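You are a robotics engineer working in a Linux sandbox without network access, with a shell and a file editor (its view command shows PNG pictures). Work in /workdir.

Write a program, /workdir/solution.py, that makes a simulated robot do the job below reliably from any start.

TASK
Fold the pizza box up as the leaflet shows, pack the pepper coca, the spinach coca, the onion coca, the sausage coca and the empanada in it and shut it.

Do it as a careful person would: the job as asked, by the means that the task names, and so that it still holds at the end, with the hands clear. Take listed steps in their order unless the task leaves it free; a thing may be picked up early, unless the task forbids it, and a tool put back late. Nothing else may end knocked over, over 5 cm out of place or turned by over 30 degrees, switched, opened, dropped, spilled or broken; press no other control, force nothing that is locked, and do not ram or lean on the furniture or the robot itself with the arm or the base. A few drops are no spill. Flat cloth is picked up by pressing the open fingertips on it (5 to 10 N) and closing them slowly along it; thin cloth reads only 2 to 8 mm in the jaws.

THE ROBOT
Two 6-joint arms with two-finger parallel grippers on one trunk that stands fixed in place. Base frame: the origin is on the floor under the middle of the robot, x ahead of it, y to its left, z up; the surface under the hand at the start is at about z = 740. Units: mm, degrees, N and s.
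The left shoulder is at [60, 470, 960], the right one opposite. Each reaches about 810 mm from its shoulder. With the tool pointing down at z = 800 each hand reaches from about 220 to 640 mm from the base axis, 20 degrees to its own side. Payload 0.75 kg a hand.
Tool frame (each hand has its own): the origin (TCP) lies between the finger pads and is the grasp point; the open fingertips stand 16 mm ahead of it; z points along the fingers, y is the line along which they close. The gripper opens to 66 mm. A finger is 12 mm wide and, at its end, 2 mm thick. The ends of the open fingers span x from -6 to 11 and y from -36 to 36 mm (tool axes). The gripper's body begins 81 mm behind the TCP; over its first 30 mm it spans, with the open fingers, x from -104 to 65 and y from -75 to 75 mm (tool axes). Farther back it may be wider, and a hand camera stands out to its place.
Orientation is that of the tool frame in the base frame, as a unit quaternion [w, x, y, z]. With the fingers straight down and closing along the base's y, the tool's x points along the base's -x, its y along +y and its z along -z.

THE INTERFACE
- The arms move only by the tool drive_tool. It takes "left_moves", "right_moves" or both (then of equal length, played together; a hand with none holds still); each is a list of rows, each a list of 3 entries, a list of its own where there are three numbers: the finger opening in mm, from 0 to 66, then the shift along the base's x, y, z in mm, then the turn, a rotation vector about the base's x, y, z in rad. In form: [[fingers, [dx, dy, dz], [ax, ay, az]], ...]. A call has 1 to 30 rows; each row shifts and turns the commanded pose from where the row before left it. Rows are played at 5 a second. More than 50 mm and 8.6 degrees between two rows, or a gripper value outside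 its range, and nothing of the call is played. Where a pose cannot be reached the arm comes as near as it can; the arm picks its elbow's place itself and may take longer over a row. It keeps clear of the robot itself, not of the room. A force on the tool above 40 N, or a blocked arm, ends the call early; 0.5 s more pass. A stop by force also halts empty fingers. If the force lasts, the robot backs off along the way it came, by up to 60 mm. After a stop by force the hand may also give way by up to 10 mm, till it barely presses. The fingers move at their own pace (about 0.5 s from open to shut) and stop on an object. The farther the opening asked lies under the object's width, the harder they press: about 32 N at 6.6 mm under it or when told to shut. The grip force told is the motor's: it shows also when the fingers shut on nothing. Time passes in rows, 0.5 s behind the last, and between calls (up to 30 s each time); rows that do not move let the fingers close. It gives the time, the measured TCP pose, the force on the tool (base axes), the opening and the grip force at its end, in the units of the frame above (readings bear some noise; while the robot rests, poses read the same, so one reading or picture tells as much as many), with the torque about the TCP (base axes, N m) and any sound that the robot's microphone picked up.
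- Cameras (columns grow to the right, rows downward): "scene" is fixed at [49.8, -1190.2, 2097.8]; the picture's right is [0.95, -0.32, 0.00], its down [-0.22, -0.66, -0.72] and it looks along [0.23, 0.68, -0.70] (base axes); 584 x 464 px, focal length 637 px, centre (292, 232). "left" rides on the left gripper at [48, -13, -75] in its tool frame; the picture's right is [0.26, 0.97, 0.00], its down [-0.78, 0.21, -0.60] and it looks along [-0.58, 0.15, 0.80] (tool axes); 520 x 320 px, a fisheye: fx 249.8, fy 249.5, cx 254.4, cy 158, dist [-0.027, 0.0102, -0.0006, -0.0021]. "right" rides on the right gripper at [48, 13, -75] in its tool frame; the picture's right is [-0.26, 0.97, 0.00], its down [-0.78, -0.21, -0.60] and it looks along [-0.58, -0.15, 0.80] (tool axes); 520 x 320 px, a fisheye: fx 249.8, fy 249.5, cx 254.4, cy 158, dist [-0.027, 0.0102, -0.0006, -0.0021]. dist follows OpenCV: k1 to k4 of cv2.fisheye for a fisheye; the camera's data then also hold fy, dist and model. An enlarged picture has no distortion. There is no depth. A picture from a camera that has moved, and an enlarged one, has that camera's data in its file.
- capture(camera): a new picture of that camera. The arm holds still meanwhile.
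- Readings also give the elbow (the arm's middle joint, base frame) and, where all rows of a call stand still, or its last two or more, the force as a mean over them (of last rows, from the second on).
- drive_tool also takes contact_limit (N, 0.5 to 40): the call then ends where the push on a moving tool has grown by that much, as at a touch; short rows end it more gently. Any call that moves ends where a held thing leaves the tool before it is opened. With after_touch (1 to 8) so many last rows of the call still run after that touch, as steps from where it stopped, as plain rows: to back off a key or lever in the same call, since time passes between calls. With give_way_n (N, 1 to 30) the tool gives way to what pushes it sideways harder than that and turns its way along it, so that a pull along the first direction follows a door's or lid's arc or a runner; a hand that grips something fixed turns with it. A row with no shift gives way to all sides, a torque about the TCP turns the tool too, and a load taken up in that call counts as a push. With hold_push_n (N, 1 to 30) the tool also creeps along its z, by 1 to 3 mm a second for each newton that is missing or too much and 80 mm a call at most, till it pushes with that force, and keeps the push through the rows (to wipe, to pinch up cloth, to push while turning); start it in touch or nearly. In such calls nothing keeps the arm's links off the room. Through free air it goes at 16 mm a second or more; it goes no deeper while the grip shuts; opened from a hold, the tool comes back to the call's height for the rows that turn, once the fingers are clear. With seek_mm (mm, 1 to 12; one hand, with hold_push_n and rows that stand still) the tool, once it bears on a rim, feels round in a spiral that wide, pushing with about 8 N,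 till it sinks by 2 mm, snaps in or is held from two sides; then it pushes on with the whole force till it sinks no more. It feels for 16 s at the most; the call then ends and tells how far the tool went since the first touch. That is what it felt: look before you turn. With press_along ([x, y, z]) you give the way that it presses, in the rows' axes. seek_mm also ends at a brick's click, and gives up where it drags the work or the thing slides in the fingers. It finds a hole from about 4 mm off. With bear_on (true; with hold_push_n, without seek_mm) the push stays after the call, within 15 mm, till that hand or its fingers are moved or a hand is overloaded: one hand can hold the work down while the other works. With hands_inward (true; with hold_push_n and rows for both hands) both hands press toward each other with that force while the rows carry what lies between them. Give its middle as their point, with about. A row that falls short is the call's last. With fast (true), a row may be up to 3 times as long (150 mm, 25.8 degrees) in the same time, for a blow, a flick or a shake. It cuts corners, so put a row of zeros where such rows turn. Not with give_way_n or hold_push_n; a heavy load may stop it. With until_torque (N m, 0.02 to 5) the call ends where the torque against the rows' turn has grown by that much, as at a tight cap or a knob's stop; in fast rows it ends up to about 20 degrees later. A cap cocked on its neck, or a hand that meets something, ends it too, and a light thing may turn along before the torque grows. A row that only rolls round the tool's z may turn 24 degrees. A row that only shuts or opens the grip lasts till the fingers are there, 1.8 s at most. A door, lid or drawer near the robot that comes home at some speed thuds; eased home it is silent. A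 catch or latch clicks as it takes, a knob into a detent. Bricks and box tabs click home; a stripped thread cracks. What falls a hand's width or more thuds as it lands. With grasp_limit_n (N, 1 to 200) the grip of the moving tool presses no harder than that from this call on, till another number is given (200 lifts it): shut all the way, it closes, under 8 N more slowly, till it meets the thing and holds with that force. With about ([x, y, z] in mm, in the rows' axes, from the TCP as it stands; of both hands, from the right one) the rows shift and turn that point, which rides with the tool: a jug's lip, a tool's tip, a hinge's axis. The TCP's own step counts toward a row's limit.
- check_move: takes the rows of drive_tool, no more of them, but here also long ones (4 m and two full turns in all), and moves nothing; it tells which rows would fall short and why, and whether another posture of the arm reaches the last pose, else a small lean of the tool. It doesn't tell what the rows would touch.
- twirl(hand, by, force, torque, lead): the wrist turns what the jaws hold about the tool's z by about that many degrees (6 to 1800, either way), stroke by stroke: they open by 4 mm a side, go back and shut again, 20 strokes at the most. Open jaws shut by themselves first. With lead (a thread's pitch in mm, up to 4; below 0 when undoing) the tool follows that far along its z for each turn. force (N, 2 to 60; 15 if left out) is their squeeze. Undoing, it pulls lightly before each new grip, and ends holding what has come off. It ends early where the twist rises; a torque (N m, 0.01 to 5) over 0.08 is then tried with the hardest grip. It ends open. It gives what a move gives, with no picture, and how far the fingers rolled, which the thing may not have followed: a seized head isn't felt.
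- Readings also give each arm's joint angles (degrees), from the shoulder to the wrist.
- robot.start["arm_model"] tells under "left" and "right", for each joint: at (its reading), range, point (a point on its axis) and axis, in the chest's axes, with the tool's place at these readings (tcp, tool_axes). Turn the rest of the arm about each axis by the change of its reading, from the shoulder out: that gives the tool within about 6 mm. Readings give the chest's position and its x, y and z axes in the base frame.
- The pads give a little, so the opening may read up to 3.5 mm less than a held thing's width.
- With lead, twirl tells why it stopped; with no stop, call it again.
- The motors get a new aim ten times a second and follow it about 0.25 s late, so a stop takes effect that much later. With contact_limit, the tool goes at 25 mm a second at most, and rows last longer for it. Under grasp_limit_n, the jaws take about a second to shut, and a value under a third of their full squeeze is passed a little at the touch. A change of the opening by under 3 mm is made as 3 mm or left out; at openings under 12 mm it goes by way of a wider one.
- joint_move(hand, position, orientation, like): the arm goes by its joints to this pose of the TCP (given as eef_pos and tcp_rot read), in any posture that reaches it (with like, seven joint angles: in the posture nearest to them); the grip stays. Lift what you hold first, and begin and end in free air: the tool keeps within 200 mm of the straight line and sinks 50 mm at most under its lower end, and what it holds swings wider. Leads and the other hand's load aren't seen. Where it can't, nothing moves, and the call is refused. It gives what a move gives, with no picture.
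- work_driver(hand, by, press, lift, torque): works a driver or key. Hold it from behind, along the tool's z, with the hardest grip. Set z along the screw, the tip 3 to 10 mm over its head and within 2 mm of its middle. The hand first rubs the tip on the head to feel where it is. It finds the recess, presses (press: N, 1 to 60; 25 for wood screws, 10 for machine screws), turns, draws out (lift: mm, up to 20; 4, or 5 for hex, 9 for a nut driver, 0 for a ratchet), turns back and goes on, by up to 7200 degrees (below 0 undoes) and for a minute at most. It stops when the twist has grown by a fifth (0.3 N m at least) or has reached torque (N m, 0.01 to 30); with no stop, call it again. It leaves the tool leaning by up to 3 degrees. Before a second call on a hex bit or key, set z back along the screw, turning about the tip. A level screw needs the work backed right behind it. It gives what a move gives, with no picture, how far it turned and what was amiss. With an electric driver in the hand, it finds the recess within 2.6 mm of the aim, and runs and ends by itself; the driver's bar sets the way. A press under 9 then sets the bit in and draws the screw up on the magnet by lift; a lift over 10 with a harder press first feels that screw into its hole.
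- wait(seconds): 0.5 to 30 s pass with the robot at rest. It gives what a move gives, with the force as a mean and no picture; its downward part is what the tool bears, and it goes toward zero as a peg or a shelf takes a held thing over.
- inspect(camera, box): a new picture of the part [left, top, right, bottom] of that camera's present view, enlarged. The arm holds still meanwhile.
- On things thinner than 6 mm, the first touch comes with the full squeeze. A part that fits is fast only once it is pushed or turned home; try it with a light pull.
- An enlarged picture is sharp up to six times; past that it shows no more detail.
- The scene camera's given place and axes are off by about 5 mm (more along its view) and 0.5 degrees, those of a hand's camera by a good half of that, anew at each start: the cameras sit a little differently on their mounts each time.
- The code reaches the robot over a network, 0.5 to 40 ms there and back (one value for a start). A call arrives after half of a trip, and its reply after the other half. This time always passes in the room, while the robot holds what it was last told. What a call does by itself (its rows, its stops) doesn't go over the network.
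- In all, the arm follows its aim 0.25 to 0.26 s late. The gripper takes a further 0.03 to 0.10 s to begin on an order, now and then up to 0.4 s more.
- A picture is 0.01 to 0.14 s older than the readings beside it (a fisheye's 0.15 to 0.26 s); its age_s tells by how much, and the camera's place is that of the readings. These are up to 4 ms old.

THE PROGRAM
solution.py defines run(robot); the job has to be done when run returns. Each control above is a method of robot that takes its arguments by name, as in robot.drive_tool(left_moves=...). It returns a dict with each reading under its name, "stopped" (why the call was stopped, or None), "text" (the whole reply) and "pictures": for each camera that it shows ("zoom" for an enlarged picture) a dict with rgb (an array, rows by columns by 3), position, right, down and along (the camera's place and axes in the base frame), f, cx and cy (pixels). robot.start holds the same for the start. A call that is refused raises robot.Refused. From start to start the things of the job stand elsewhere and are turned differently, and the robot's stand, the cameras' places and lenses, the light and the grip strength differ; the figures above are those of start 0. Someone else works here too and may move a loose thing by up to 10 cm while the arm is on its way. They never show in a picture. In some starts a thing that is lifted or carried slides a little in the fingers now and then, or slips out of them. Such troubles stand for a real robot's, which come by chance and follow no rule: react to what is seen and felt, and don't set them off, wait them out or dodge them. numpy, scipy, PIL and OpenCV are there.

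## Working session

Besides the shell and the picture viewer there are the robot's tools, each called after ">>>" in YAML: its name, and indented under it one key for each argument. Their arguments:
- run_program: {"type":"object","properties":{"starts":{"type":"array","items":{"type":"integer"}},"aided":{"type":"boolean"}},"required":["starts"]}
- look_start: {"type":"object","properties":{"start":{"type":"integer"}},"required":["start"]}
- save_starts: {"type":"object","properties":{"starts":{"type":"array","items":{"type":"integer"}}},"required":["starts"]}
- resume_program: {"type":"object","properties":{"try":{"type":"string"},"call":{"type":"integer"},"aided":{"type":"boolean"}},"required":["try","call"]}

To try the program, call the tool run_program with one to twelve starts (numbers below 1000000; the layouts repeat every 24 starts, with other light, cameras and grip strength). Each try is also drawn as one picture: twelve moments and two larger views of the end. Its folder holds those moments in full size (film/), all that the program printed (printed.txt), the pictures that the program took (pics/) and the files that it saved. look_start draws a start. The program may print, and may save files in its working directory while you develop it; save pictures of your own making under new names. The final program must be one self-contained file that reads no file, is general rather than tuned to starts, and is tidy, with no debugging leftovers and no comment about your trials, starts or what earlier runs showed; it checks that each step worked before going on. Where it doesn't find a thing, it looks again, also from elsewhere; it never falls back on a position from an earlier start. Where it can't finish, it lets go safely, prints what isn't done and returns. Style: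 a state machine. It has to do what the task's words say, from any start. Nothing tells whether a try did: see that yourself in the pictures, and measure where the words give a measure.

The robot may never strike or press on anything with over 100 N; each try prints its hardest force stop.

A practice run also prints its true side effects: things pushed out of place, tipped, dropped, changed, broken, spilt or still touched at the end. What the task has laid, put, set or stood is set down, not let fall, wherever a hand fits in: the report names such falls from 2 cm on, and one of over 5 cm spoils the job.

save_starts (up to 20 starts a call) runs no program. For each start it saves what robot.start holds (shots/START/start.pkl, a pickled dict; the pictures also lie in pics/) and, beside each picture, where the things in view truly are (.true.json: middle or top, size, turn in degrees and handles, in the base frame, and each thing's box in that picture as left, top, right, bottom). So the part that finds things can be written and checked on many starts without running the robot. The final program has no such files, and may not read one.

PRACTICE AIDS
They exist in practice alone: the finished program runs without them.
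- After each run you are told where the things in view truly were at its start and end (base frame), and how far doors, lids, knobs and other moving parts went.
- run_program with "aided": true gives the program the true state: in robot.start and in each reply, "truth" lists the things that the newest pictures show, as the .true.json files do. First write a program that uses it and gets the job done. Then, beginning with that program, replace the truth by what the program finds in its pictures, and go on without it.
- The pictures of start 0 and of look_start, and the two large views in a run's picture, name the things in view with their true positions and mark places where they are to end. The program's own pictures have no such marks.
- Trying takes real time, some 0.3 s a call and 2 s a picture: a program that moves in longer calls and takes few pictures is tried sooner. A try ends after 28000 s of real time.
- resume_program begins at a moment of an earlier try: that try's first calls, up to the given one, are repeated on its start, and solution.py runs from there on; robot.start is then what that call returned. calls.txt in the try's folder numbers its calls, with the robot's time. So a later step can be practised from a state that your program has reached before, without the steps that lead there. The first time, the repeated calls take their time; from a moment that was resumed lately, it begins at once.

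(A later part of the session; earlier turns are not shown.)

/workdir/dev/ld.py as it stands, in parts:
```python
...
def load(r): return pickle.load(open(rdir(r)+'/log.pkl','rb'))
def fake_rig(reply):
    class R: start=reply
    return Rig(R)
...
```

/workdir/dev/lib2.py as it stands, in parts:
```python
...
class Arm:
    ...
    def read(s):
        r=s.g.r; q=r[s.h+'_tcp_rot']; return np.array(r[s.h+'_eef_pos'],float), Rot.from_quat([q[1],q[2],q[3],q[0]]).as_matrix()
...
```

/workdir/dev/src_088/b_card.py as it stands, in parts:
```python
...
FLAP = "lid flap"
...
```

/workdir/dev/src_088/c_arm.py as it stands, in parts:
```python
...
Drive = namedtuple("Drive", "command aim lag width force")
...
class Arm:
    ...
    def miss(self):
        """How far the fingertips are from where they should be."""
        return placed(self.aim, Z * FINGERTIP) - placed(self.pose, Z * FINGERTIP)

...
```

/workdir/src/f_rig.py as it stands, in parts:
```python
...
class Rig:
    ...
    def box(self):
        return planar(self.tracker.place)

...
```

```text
truly, at the start (base frame, mm): pizza box middle [333.0, 103.0, 742.0], turned -165.0 degrees; pepper coca middle [308.0, 457.0, 760.0], turned -21.0 degrees; pizza box inside top [333.0, 101.0, 743.0], turned -165.0 degrees; spinach coca middle [332.0, 538.0, 760.0], turned -23.0 degrees; onion coca middle [356.0, 620.0, 760.0], turned -13.0 degrees; sausage coca middle [358.0, -393.0, 760.0], turned 54.0 degrees; empanada middle [289.0, -343.0, 760.0], turned 57.0 degrees; pizza box right side middle [210.0, 70.0, 742.0], turned to -0.0 degrees (shut 90.0, open 0.0); pizza box back wall middle [363.0, -10.0, 742.0], turned to -0.0 degrees (shut 90.0, open 0.0); pizza box right back ear middle [240.0, -42.0, 742.0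], turned to 0.0 degrees (shut 90.0, open 0.0); pizza box front wall middle [303.0, 216.0, 741.0], turned to 0.0 degrees (shut 90.0, open 0.0); pizza box right front ear middle [180.0, 184.0, 741.0], turned to 0.0 degrees (shut 90.0, open 0.0); pizza box lid middle [392.0, -118.0, 741.0], turned to 0.0 degrees (shut 90.0, open 0.0); pizza box right lid wing middle [280.0, -152.0, 741.0], turned to 0.0 degrees (shut 90.0, open 0.0); pizza box left side middle [456.0, 136.0, 742.0], turned to -0.0 degrees (shut 90.0, open 0.0); pizza box left back ear middle [486.0, 23.0, 742.0], turned to -0.0 degrees (shut 90.0, open 0.0)
truly, at the end (base frame, mm): pizza box middle [399.0, -179.0, 741.0], turned 156.0 degrees; pepper coca middle [308.0, 457.0, 760.0], turned -21.0 degrees; pizza box inside top [398.0, -181.0, 743.0], turned 156.0 degrees; spinach coca middle [332.0, 538.0, 760.0], turned -23.0 degrees; onion coca middle [356.0, 620.0, 760.0], turned -13.0 degrees; sausage coca middle [218.0, -618.0, 10.0], turned -90.0 degrees; empanada middle [170.0, -620.0, 10.0], turned -92.0 degrees; pizza box lid flap middle [264.0, -488.0, 742.0], turned to 0.2 degrees (shut 90.0, open 0.0); pizza box lid middle [307.0, -390.0, 742.0], turned to -0.0 degrees (shut 90.0, open 0.0); pizza box left lid wing middle [413.0, -439.0, 742.0], turned to 0.3 degrees (shut 90.0, open 0.0); pizza box right lid wing middle [199.0, -346.0, 742.0], turned to 0.2 degrees (shut 90.0, open 0.0); serving board middle [332.0, 538.0, 745.0], turned -16.0 degrees; pizza box back wall middle [352.0, -287.0, 742.0], turned to 0.0 degrees (shut 90.0, open 0.0); pizza box right back ear middle [248.0, -237.0, 767.0], turned to -29.7 degrees (shut 90.0, open 0.0); pizza box left back ear middle [464.0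, -327.0, 769.0], turned to -42.8 degrees (shut 90.0, open 0.0); pizza box left side middle [490.0, -219.0, 767.0], turned to 95.6 degrees (shut 90.0, open 0.0)
truly, parts that move: pizza box right side turns from 90 (shut) to 0 (open) degrees: -0 at the start, -0 to 153.4 on the way, 91.8 at the end; pizza box back wall turns from 90 (shut) to 0 (open) degrees: -0 at the start, -0.7 to 0.3 on the way, 0 at the end; pizza box right back ear turns from 90 (shut) to 0 (open) degrees: 0 at the start, -54.3 to 0.2 on the way, -29.7 at the end; pizza box front wall turns from 90 (shut) to 0 (open) degrees: 0 at the start, -0.1 to 0.9 on the way, 0 at the end; pizza box right front ear turns from 90 (shut) to 0 (open) degrees: 0 at the start, -48.9 to 0 on the way, -25.4 at the end; pizza box lid turns from 90 (shut) to 0 (open) degrees: 0 at the start, -0.1 to 0.1 on the way, -0 at the end; pizza box right lid wing turns from 90 (shut) to 0 (open) degrees: 0 at the start, 0 to 0.2 on the way, 0.2 at the end; pizza box left side turns from 90 (shut) to 0 (open) degrees: -0 at the start, -0 to 159.8 on the way, 95.6 at the end
Not done: the ears, the front, the wings, the flap, raising the lid, packing, shutting the lid (there is no place for folding the right front ear).

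start 94: the program ran to its end; ended at 1651 s after 685 calls; force stops 2, the hardest at 42 N; side effects: none; picture: runs/090_start94/film.png
truly, at the start (base frame, mm): pizza box middle [345.0, -8.0, 741.0], turned 156.0 degrees; pepper coca middle [596.0, 241.0, 760.0], turned 56.0 degrees; pizza box inside top [344.0, -10.0, 743.0], turned 156.0 degrees; spinach coca middle [522.0, 283.0, 760.0], turned 55.0 degrees; onion coca middle [448.0, 324.0, 760.0], turned 65.0 degrees; sausage coca middle [531.0, -549.0, 760.0], turned -31.0 degrees; empanada middle [575.0, -476.0, 760.0], turned -28.0 degrees; pizza box wall top middle [406.0, 125.0, 741.0], turned to -0.0 degrees (shut 90.0, open 0.0); pizza box front wall middle [394.0, 98.0, 741.0], turned to -0.0 degrees (shut 90.0, open 0.0); pizza box inner wall middle [417.0, 151.0, 741.0], turned to -0.0 degrees (shut 90.0, open 0.0); pizza box right front ear middle [278.0, 151.0, 741.0], turned to -0.0 degrees (shut 90.0, open 0.0); pizza box left front ear middle [509.0, 46.0, 741.0], turned to -0.0 degrees (shut 90.0, open 0.0); pizza box right side middle [229.0, 44.0, 741.0], turned to 0.0 degrees (shut 90.0, open 0.0); pizza box left side middle [461.0, -61.0, 741.0], turned to 0.0 degrees (shut 90.0, open 0.0); pizza box left lid wing middle [356.0, -269.0, 741.0], turned to 0.0 degrees (shut 90.0, open 0.0); pizza box left back ear middle [413.0, -167.0, 741.0], turned to 0.0 degrees (shut 90.0, open 0.0)
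truly, at the end (base frame, mm): pizza box middle [367.0, 23.0, 741.0], turned -173.0 degrees; pizza box inside top [367.0, 21.0, 743.0], turned -173.0 degrees; serving board middle [553.0, -512.0, 745.0], turned -31.0 degrees; serving board middle [522.0, 283.0, 745.0], turned 61.0 degrees; pizza box wall top middle [357.0, 111.0, 793.0], turned to 81.0 degrees (shut 90.0, open 0.0); pizza box front wall middle [356.0, 114.0, 767.0], turned to 89.5 degrees (shut 90.0, open 0.0); pizza box inner wall middle [357.0, 107.0, 768.0], turned to 98.1 degrees (shut 90.0, open 0.0); pizza box lid flap middle [358.0, 103.0, 765.0], turned to 86.1 degrees (shut 90.0, open 0.0)
truly, parts that move: pizza box wall top turns from 90 (shut) to 0 (open) degrees: -0 at the start, -0.6 to 97.6 on the way, 81 at the end; pizza box front wall turns from 90 (shut) to 0 (open) degrees: -0 at the start, -0.8 to 90.5 on the way, 89.5 at the end; pizza box inner wall turns from 90 (shut) to 0 (open) degrees: -0 at the start, -0.1 to 109.3 on the way, 98.1 at the end; pizza box right front ear turns from 90 (shut) to 0 (open) degrees: -0 at the start, -70.4 to 163.1 on the way, 89.6 at the end; pizza box left front ear turns from 90 (shut) to 0 (open) degrees: -0 at the start, -73.5 to 163 on the way, 89.6 at the end; pizza box right side turns from 90 (shut) to 0 (open) degrees: 0 at the start, 0 to 158.3 on the way, 91.5 at the end; pizza box left side turns from 90 (shut) to 0 (open) degrees: 0 at the start, 0 to 160.8 on the way, 90.6 at the end; pizza box left lid wing turns from 90 (shut) to 0 (open) degrees: 0 at the start, 0 to 161.9 on the way, 96.9 at the end
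```

```bash
cd /workdir; for s in 92; do echo "# $s"; sed 's/  */ /g' runs/090_start$s/say.txt | cut -c1-150; done; for s in 83 87; do echo "# $s"; sed -n '/check_tray>shut/,$p' runs/090_start$s/say.txt | sed 's/  */ /g' | cut -c1-150; done
```

```text
# 92
29 survey>fold_sides 332 103 195 
40 fold_sides>fold_sides 348 8 185 
45 HEARD thud
52 fold_sides>fold_sides 400 -177 168 
70 fold_sides>fold_sides 402 -174 172 RS=11(10)
76 STOP row 4 (right): at 40 N (the read
80 recover>fold_sides 401 -174 172 
96 fold_sides>fold_sides 384 -166 170 LS=4 err[1 5 1]
114 fold_sides>fold_sides 372 -161 165 LS=14
126 fold_sides>fold_sides 421 -193 155 
149 fold_sides>fold_sides 425 -192 156 RS=93 RFE=-26 RBE=-35~10(-30)
177 fold_sides>fold_sides 422 -196 155 RBE=-30 LS=96 LFE=-35~10(-43) LBE=-42
188 fold_sides>fold_sides 400 -180 157 
188 fold_sides>fold_ears 400 -180 157 
188 STUCK there is no place for folding the right front ear
189 give_up>None 400 -180 157 
189 end 03:01 real 1087s cpu 21s sim 434s
# 83
700 check_tray>shut 381 22 173 err[ 1 -3 -1]
702 shut>shut 382 22 173 err[ 2 -3 -1]
733 EXC the lid is caught
737 recover>shut 398 13 170 BW=93(85) L=81~2(64) LF=62~10(69) RBE=90(96) LBE=90(96) err[ 19 -16 -3]
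737 shut>finish 398 13 170 L=81~2(64) LF=62~10(69) err[ 19 -16 -3]
738 finish>None 398 13 170 L=81~2(42) LF=62~10(69) err[ 19 -16 -3]
738 end 03:49 real 3983s cpu 88s sim 1832s
# 87
594 check_tray>shut 389 61 173 err[-4 -5 0]
596 shut>shut 390 61 173 err[-3 -5 0]
647 shut>shut 388 65 172 BW=49 L=57(55) LF=62~10(68) RBE=90 LBE=90 err[-3 -5 0]
655 STOP row 12 (right): at 40 N (the rea
659 recover>shut 424 101 178 BW=52(66) L=60(57) LF=53~2(68) err[-2 -5 -1]
671 NOFIT 671 look:1335<take
704 NOFIT 704 look:1335<inspect<perform
706 NOFIT 706 look:1335<inspect<perform
708 NOFIT 708 look:1335<inspect<perform
710 NOFIT 710 look:1335<inspect<perform
712 shut>shut 423 175 178 BW=58~8(29) L=55~14(49) LF=62~10(86) RBE=90(98) err[ -3 -32 0]
716 shut>shut 423 201 178 BW=31 L=48 LF=86~2 RBE=90(98) err[-3 -6 0]
728 shut>shut 421 191 180 RW=92(86) RBE=91(98) err[-3 -5 -1]
736 STOP row 21 (right): at 40 N (the rea
742 recover>shut 454 231 189 L=62 RW=92(84) RBE=92(98) err[-3 -6 -1]
754 shut>shut 413 185 182 WT=81(84) L=62(48) RW=92(84) RBE=93(98) err[-3 -5 0]
763 STOP take:2194 row 4 (left): at 40 N (the readi
767 NOFIT 767 look:1335<inspect<recover
771 NOFIT 771 look:1335<inspect<recover
771 recover>shut 423 188 183 BW=90(20) L=64~5(52) RW=92(84) RBE=90(98) err[ 3 -94 -1]
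773 NOFIT 773 look:1335<inspect<perform
775 NOFIT 775 look:1335<inspect<perform
777 shut>shut 418 276 183 BW=91(20) L=86(52) RW=92(84) RBE=90(98) err[-2 -6 -1]
777 shut>finish 418 276 183 BW=91(20) L=86(52) RW=92(84) RBE=90(98) err[-2 -6 -1]
778 finish>None 418 276 183 WT=80(85) RBE=90(98) err[-2 -6 -1]
778 end 03:53 real 4193s cpu 114s sim 1935s
```

```bash
cd /workdir && grep -H "STOP\|EXC\|STUCK\|2ND\|CRASH" runs/090*/say.txt | grep -v "start8[37]\|start92\|held thing" | cut -c10-140 | sed 's/.say.txt//'; for r in runs/090*; do echo -n "$(basename $r | cut -c10-):$(grep -c 'shut>shut' $r/say.txt) "; done
```

```text
start25:681 EXC the onion coca is not where it was
start55:155 2ND LS:25>5(6) LBE:-23>1(1)
start55:278 2ND IW:-1>-13(0)
start55:712 2ND LS:89>96(90) LFE:90>74(90) LBE:90>80(90)
start76:676 2ND LS:90>96(90) LBE:90>78(92)
start80:287 STOP   row 4 (right):  at 40 N (the read
start80:299 STOP   row 4 (right):  at 40 N (the read
start81:278 2ND LBE:-27>-40(-40)
start81:361 STOP   row 2 (right):  at 40 N (the read
start89:50 STOP   row 2 (left):  at 40 N (the readi
start89:188 2ND LFE:-35>-9(-12)
start89:688 2ND LS:90>96(90) LFE:90>82(90) LBE:90>78(95)
start94:93 STOP   row 2 (right):  at 42 N (the read
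start94:317 STOP   row 1 (right):  at 40 N (the read
start95:49 STOP   row 1 (left):  at 40 N (the readi
start95:76 STOP   row 2 (left):  at 40 N (the readi
25:3 55:2 72:3 76:2 80:2 81:4 83:1 87:7 89:3 92:0 94:2 95:4 
```

```bash
cd /workdir && cat dev/q16.py | head -30; python3 - <<'EOF'
exec(open('/workdir/dev/ld.py').read())
for r in sorted(glob.glob('/workdir/runs/090*')):
    M=pickle.load(open(r+'/marks.pkl','rb')); k=sorted(M)[1]; st,m=M[k]
    print(r[-7:],k,[(p.round().astype(int),s[0]) for p,s in m['room']['boards']], m['room']['leaflet'].sum())
EOF
```

```text
exec(open('/workdir/dev/ld.py').read())
for r in sys.argv[1:]:
    r=r.split('/')[-1]; L,K=load(r); prev={}
    for l in L:
        if any(w in l['where'] for w in ('take:23','carry','aim_at','lower','let_go:23')): break
        out=[]
        for n,t in l['foods'].items():
            c=np.array(t['centre'])
            if n in prev and length(c-prev[n][0])>3: out.append(f"{n[:3]} {(c-prev[n][0]).round().astype(int)} since {prev[n][1]}")
            prev[n]=(c,l['n'])
        if out: print(r,l['n'],l['where'][:30],'box',l['truth'][0][:3].round(),out[0],len(out))
start25 29 [(array([364, 342,   0]), 265), (array([ 416, -410,   36]), 180)] 10323
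start55 29 [(array([472, 518,  80]), 265), (array([ 664, -330,  144]), 180)] 10854
start72 29 [(array([444, 506,  32]), 265), (array([ 408, -386,  112]), 180)] 8818
start76 29 [(array([392, 422,  64]), 265), (array([ 648, -426,    4]), 180)] 10193
start80 29 [(array([444, 366,  92]), 265), (array([ 324, -518,  156]), 180)] 13844
start81 29 [(array([460, 526, 112]), 265), (array([ 376, -402,  144]), 180)] 12590
start83 29 [(array([616, 378, 104]), 265), (array([ 608, -426,   12]), 180)] 10830
start87 29 [(array([396, 450,  12]), 265), (array([ 612, -398,   12]), 180)] 12846
start89 29 [(array([456, 482, 144]), 265), (array([ 436, -446,   44]), 180)] 10414
start92 29 [(array([328, 534,  72]), 265), (array([ 324, -366,  144]), 180)] 13511
start94 29 [(array([516, 282, 152]), 265), (array([ 552, -510,   60]), 180)] 12759
start95 29 [(array([392, 430, 124]), 265), (array([ 344, -474,   40]), 180)] 14828
```

View /workdir/runs/090_start92/film.png

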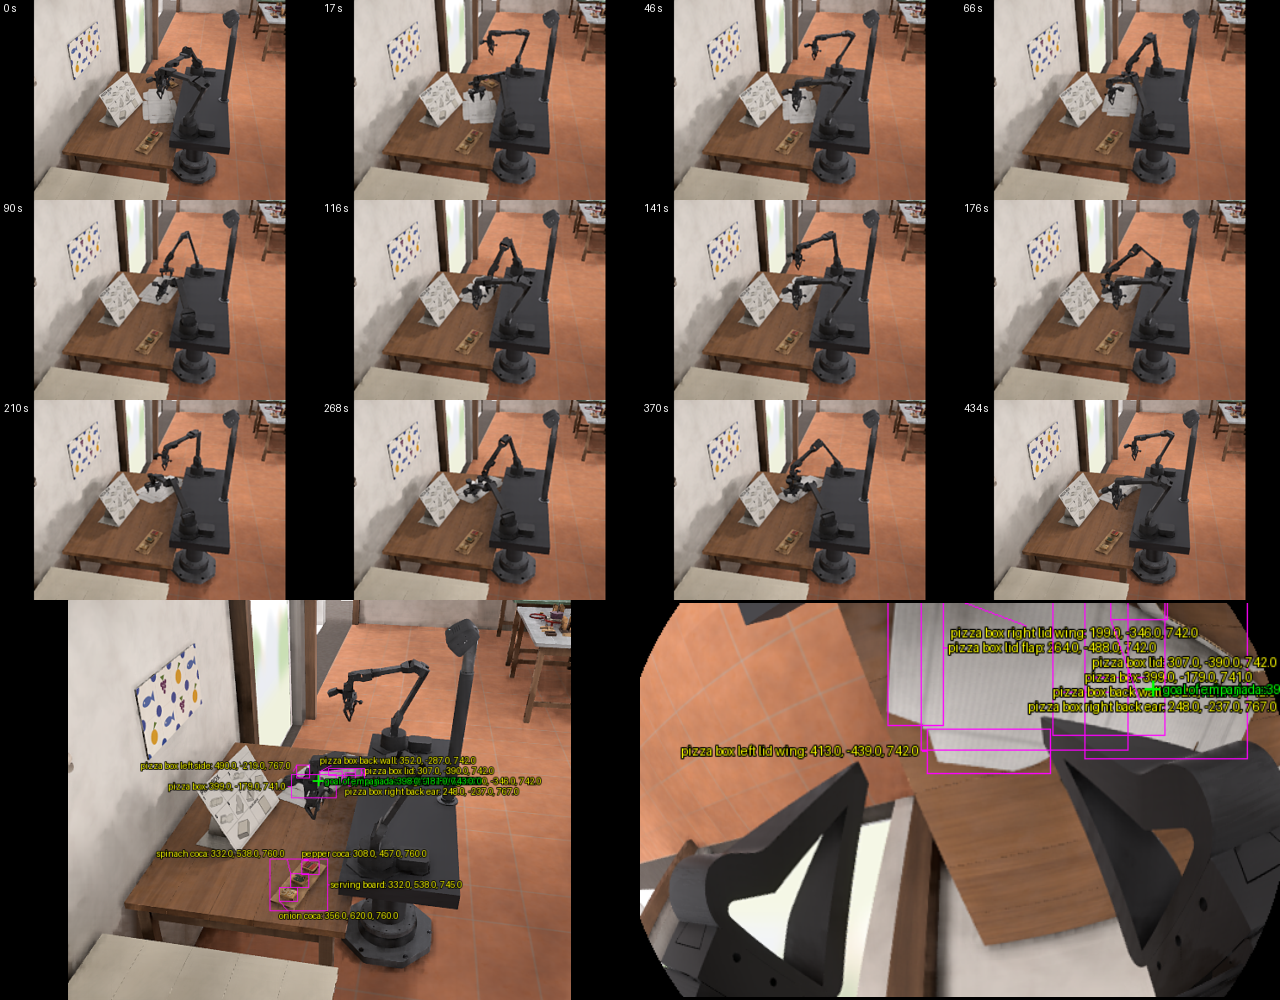

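```bash
cd /workdir && python3 dev/tr.py 090_start83 714 738 BW,L,LF | cut -d' ' -f1,4- | cut -c1-150; echo; python3 dev/tr.py 090_start87 608 656 BW,L,LF | cut -d' ' -f1,4- | cut -c1-150
```

```text
714 box 380 25 173 BW=91 L=63 LF=58
716 box 380 25 173 BW=91 L=63 LF=58
717 box 380 25 173 BW=91 L=63 LF=58
718 box 380 25 173 BW=91 L=65 LF=58 |l [0 -61 118] miss[0 -1 -4] ff[0 0 -1] F[-1 1 3] w47 G0
719 380 25 173 BW=91 L=66 LF=58 |r [3 127 33] miss[0 0 0] ff[0 0 0] F[2 3 5] w45 G0
720 box 380 25 173 BW=91 L=66 LF=58 |r [0 103 36] miss[0 0 0] ff[0 0 0] F[3 4 3] w45 G0
721 380 25 173 BW=91 L=66 LF=58 |r [-1 97 38] miss[1 0 0] ff[0 0 0] F[3 5 3] w45 G0
722 380 25 173 BW=91 L=68 LF=64 |l [0 -64 106] miss[0 1 -2] ff[0 1 -2] F[1 -1 3] w47 G1 |r [-2 97 38] miss[2 0 0] ff[0 -1 0] F[2 6 3] w45 G0
723 380 25 173 BW=91 L=68 LF=72 |l [0 -62 104] miss[0 1 -1] ff[0 1 -2] F[4 -5 2] w47 G1 |r [-2 97 38] miss[2 0 0] ff[0 -1 0] F[2 7 3] w45 G0
724 380 25 173 BW=91 L=70 LF=80 |l [1 -61 98] miss[-1 0 0] ff[0 2 -2] F[4 -6 3] w48 G1 |r [-2 97 37] miss[2 0 1] ff[0 -2 0] F[3 7 3] w45 G0
725 380 25 173 BW=91 L=69 LF=91 |l [1 -57 98] miss[-1 -1 -1] ff[0 2 -2] F[6 -8 2] w48 G2 |r [-2 97 36] miss[2 1 2] ff[0 -2 0] F[3 8 4] w45 G0
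726 380 26 173 BW=91 L=70 LF=98 |l [1 -55 94] miss[-1 -1 -2] ff[0 3 -2] F[5 -8 2] w48 G2 |r [-3 96 36] miss[3 1 2] ff[0 -3 0] F[1 8 3] w45 G0
727 380 26 173 BW=91 L=70 LF=103 |l [1 -54 94] miss[-1 -1 -2] ff[0 3 -2] F[5 -9 3] w48 G2 |r [-3 96 36] miss[3 1 2] ff[0 -3 0] F[2 9 2] w45 G0
728 380 26 173 BW=90 L=71 LF=107 |l [2 -52 93] miss[-2 -1 -1] ff[0 4 -2] F[6 -9 2] w48 G2 |r [-3 96 36] miss[3 1 2] ff[0 -4 0] F[2 9 2] w45 G0
729 380 26 173 BW=90 L=71 LF=111 |l [2 -51 93] miss[-2 0 -2] ff[0 4 -2] F[4 -9 3] w48 G2 |r [-3 96 36] miss[3 1 2] ff[0 -4 0] F[3 9 2] w45 G0
730 380 27 173 BW=90 L=71 LF=120 |l [2 -47 87] miss[-2 -6 -4] ff[0 4 -2] F[-1 -3 4] w48 G2 |r [-3 96 36] miss[3 1 2] ff[0 -4 0] F[2 8 2] w45 G0
731 380 27 173 BW=90 L=72 LF=121 |l [3 -47 84] miss[-3 -7 -6] ff[0 4 -2] F[-1 -5 6] w48 G3 |r [-3 96 37] miss[3 1 1] ff[0 -4 0] F[3 9 2] w45 G0
732 380 27 173 BW=90 L=74 LF=121 |l [2 -48 79] miss[-2 -8 -8] ff[0 4 -2] F[-1 -4 6] w48 G4 |r [-3 96 36] miss[3 1 2] ff[0 -4 0] F[1 8 2] w45 G0
733 380 27 173 BW=90 L=77 LF=121 |l [2 -50 73] miss[-2 -8 -9] ff[0 3 -2] F[-2 -3 6] w49 G5 |r [-3 96 36] miss[3 1 2] ff[0 -3 0] F[3 7 1] w45 G0
734 box 379 28 173 BW=91 L=78 LF=97 |l [3 -53 69] miss[-3 -4 -4] ff[0 0 0] F[-1 1 4] w63 G1 |r [-1 95 37] miss[1 2 2] ff[0 0 0] F[0 1 1] w45 G0
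735 box 379 29 173 BW=85 L=65 LF=69

608 box 392 69 173 BW=91 L=62 LF=58
610 box 392 70 173 BW=91 L=62 LF=58
611 box 392 70 173 BW=91 L=64 LF=58 |l [1 -65 118] miss[-1 4 0] ff[0 0 -1] F[0 0 3] w47 G0
612 392 70 173 BW=91 L=65 LF=58 |r [1 126 33] miss[0 0 0] ff[0 0 0] F[3 4 2] w44 G0
613 box 392 70 173 BW=91 L=65 LF=58 |r [1 103 37] miss[0 0 0] ff[0 0 0] F[3 4 2] w44 G0
614 392 70 173 BW=91 L=65 LF=58 |r [-1 98 38] miss[1 -1 0] ff[0 0 0] F[3 2 3] w44 G0
615 392 70 173 BW=91 L=68 LF=68 |l [2 -65 105] miss[-2 2 0] ff[0 1 -2] F[-1 1 3] w47 G1 |r [-1 97 38] miss[1 0 0] ff[0 -1 0] F[2 5 3] w44 G0
616 392 70 173 BW=91 L=68 LF=75 |l [2 -63 100] miss[-2 2 2] ff[0 1 -2] F[6 -5 1] w47 G0 |r [0 97 37] miss[0 0 1] ff[0 -1 0] F[4 5 4] w44 G0
617 392 70 173 BW=91 L=68 LF=84 |l [3 -60 98] miss[-3 0 0] ff[0 2 -2] F[-1 -2 4] w47 G1 |r [0 97 38] miss[0 1 1] ff[0 -2 0] F[2 7 2] w44 G0
618 392 70 173 BW=91 L=69 LF=88 |l [3 -59 96] miss[-3 1 0] ff[0 2 -2] F[4 -7 3] w47 G1 |r [-1 97 37] miss[1 1 1] ff[0 -2 0] F[2 5 2] w44 G0
619 392 70 173 BW=90 L=70 LF=91 |l [2 -58 94] miss[-2 1 -1] ff[0 3 -2] F[5 -8 3] w48 G1 |r [-1 97 37] miss[1 0 1] ff[0 -3 0] F[3 8 4] w44 G0
620 392 70 173 BW=90 L=71 LF=100 |l [2 -54 93] miss[-2 -1 -1] ff[0 3 -2] F[4 -7 2] w48 G2 |r [-1 97 37] miss[1 0 1] ff[0 -3 0] F[3 8 3] w44 G0
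621 392 70 173 BW=90 L=71 LF=108 |l [2 -51 92] miss[-2 -2 0] ff[0 3 -2] F[5 -8 2] w48 G2 |r [-1 97 37] miss[1 1 1] ff[0 -3 0] F[0 8 2] w44 G0
622 392 70 173 BW=90 L=71 LF=110 |l [3 -50 92] miss[-3 -1 -1] ff[0 4 -2] F[2 -8 3] w48 G2 |r [-1 96 37] miss[1 1 1] ff[0 -4 0] F[1 7 2] w44 G0
623 391 71 173 BW=90 L=73 LF=116 |l [4 -49 85] miss[-4 -4 -1] ff[0 4 -2] F[-2 -4 4] w48 G2 |r [-1 96 37] miss[1 1 1] ff[0 -4 0] F[0 8 2] w44 G0
624 391 71 173 BW=89 L=76 LF=116 |l [4 -50 80] miss[-4 -4 -2] ff[0 4 -2] F[0 -7 7] w48 G2 |r [-2 96 37] miss[2 1 1] ff[0 -4 0] F[1 8 2] w44 G0
625 391 71 173 BW=89 L=79 LF=115 |l [4 -52 74] miss[-4 -4 -3] ff[0 3 -2] F[-1 -5 6] w48 G2 |r [-2 96 37] miss[2 1 1] ff[0 -3 0] F[0 7 2] w44 G0
626 391 71 173 BW=89 L=81 LF=114 |l [3 -53 68] miss[-3 -4 -4] ff[0 3 -2] F[-1 -4 6] w48 G5 |r [-2 96 37] miss[2 1 1] ff[0 -3 0] F[2 7 2] w44 G0
627 392 79 172 BW=85 L=68 LF=66 |r [-1 96 37] miss[1 2 1] ff[0 0 0] F[-1 0 0] w44 G0
628 393 74 172 BW=84 L=68 LF=108
629 393 72 172 BW=85 L=73 LF=117 |l [-4 -42 95] miss[4 5 1] ff[0 0 -3] F[-1 -5 6] w48 G2
630 394 71 172 BW=86 L=77 LF=119 |l [-4 -45 85] miss[4 5 0] ff[0 0 -3] F[-1 -5 6] w48 G2
631 394 70 172 BW=86 L=80 LF=117 |l [-4 -47 78] miss[4 6 -1] ff[0 0 -3] F[0 -6 7] w48 G4
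632 394 69 172 BW=87 L=83 LF=117 |l [-5 -48 70] miss[5 6 -1] ff[0 0 -3] F[1 -7 9] w49 G7
633 394 68 172 BW=87 L=86 LF=109 |l [-5 -50 63] miss[5 8 1] ff[0 0 -3] F[-1 -6 5] w51 G4
634 394 68 172 BW=87 L=89 LF=103 |l [-5 -51 55] miss[5 9 2] ff[0 0 -3] F[0 -6 5] w52 G4
635 394 68 172 BW=87 L=91 LF=101 |l [-4 -51 53] miss[4 9 5] ff[0 0 -10] F[-3 -3 8] w53 G5
636 box 393 68 172 BW=87 L=91 LF=102
637 box 391 70 172 BW=84 L=67 LF=79
638 391 70 172 BW=84 L=67 LF=78 |r [0 137 69] miss[0 0 0] ff[0 0 0] F[-3 -5 -5] w44 G0
650 box 391 70 172 L=55 LF=68 |l [1 -84 66] miss[0 0 0] ff[0 0 0] F[2 -1 1] w45 G0
651 box 391 70 172 L=55 LF=68 |l [1 -85 59] miss[-1 0 -1] ff[0 0 -8] F[-2 3 14] w45 G1
653 box 391 71 172 L=55 LF=68
654 box 391 71 172 L=55 LF=68
655 426 106 179 BW=66 L=58 LF=68
656 box 426 106 179 BW=66 L=58 LF=68 |l [-19 -122 59] miss[1 0 -5] ff[0 0 0] F[1 -1 2] w45 G1
```

```bash
cd /workdir && cat > dev/q23.py <<'EOF'
"tuck rows: L/LF and miss (v,z) of the tucking hand"
exec(open('/workdir/dev/ld.py').read())
for r in sys.argv[1:]:
    r=r.split('/')[-1]; L,K=load(r); rig=fake_rig(pickle.load(open('/workdir/shots/0/start.pkl','rb')))
    idx=[i for i,l in enumerate(L) if l['where'].startswith('take') and l['truth'][1].get('lid',0)>60 and l['what']=='drive_tool' and any(d[4][2]==-1 for d in l.get('drive',{}).values())]
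    for i in idx[:2]:
        name=list(L[i]['drive'])[0]; out=[]
        for l in L[i+4:i+26]:
            if name not in l.get('drive',{}): continue
            rig.reply=l['r']; rig.tracker.x=l['x']; arm=rig.arms[name=='right']; arm.drive=Drive(*l['drive'][name]); m=rig.box[:3,:3].T@arm.miss(); A=l['truth'][1]
            out.append(f"{A['lid']:.0f}/{A[FLAP]:.0f}:{m[1]:.0f},{m[2]:.0f}")
        print(r[-3:],name[0],' '.join(out[:1]+out[3:4]+out[6:14]))
EOF
python3 dev/q23.py runs/090*
```

```text
t25 l 68/67:1,0 70/83:1,1 70/103:1,-0 71/106:1,0 73/112:-2,-2 75/113:-3,-3 78/113:-3,-2 81/111:-3,-2 82/96:3,-0 82/96:0,0
t55 l 68/68:1,-1 70/82:2,0 71/99:2,0 71/104:2,0 72/109:-1,-2 75/109:-1,-3 78/108:-1,-3 81/105:-1,-3 85/92:1,1 85/92:0,0
t72 l 68/70:-1,-1 69/88:-0,-1 70/102:1,-1 70/104:2,-1 72/114:-2,-3 75/114:-2,-3 76/114:-3,-5 79/113:-3,-5 82/93:3,-1 82/93:0,0
t76 l 70/64:2,1 70/87:1,1 72/105:1,0 72/110:1,0 75/117:-2,-0 76/116:-2,-2 78/114:-3,-3 81/113:-3,-3 82/93:3,4 82/93:0,0
t80 l 69/63:-0,-1 71/85:1,0 72/101:3,-0 72/107:3,-1 74/114:-0,-3 76/114:-1,-3 78/112:-1,-2 80/111:-2,-5 82/95:2,1 82/95:0,0
t81 l 69/64:1,-0 70/85:1,1 71/101:1,0 71/107:2,1 74/112:0,-1 76/112:-1,-1 78/112:-1,-2 81/110:-2,-2 85/92:0,0 85/92:0,0
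t83 l 68/64:1,-2 69/91:-1,-1 71/107:-1,-1 71/111:-0,-2 71/120:-6,-4 72/121:-7,-6 74/121:-8,-8 77/121:-8,-9 78/97:-4,-4 65/69:0,0
t87 l 68/68:2,-0 69/88:1,0 71/108:-2,-0 71/110:-1,-1 73/116:-4,-1 76/116:-4,-2 79/115:-4,-3 81/114:-4,-4 68/66:2,1 68/108:0,0
t87 l 56/105:-28,8 58/108:-38,7 58/113:-41,7 56/112:-43,6 60/118:-46,4 62/123:-46,4 59/127:-45,5 51/87:-43,7 51/86:-24,10 49/92:0,0
t89 l 68/65:-0,-1 70/88:-1,-0 71/103:0,-1 71/107:0,-0 73/117:-4,-2 75/117:-4,-3 77/115:-4,-3 80/114:-5,-5 81/96:1,1 81/95:0,0
t94 l 68/67:2,-0 69/80:3,-0 70/96:3,0 70/102:3,1 72/107:0,-2 75/108:-0,-2 78/108:-0,-3 81/106:-1,-2 84/94:1,2 84/94:0,0
t95 l 69/63:1,0 70/84:1,1 71/104:-1,0 72/108:-1,0 74/114:-3,-1 76/114:-4,-1 79/114:-4,-3 82/112:-5,-4 82/92:2,2 82/92:0,0
```

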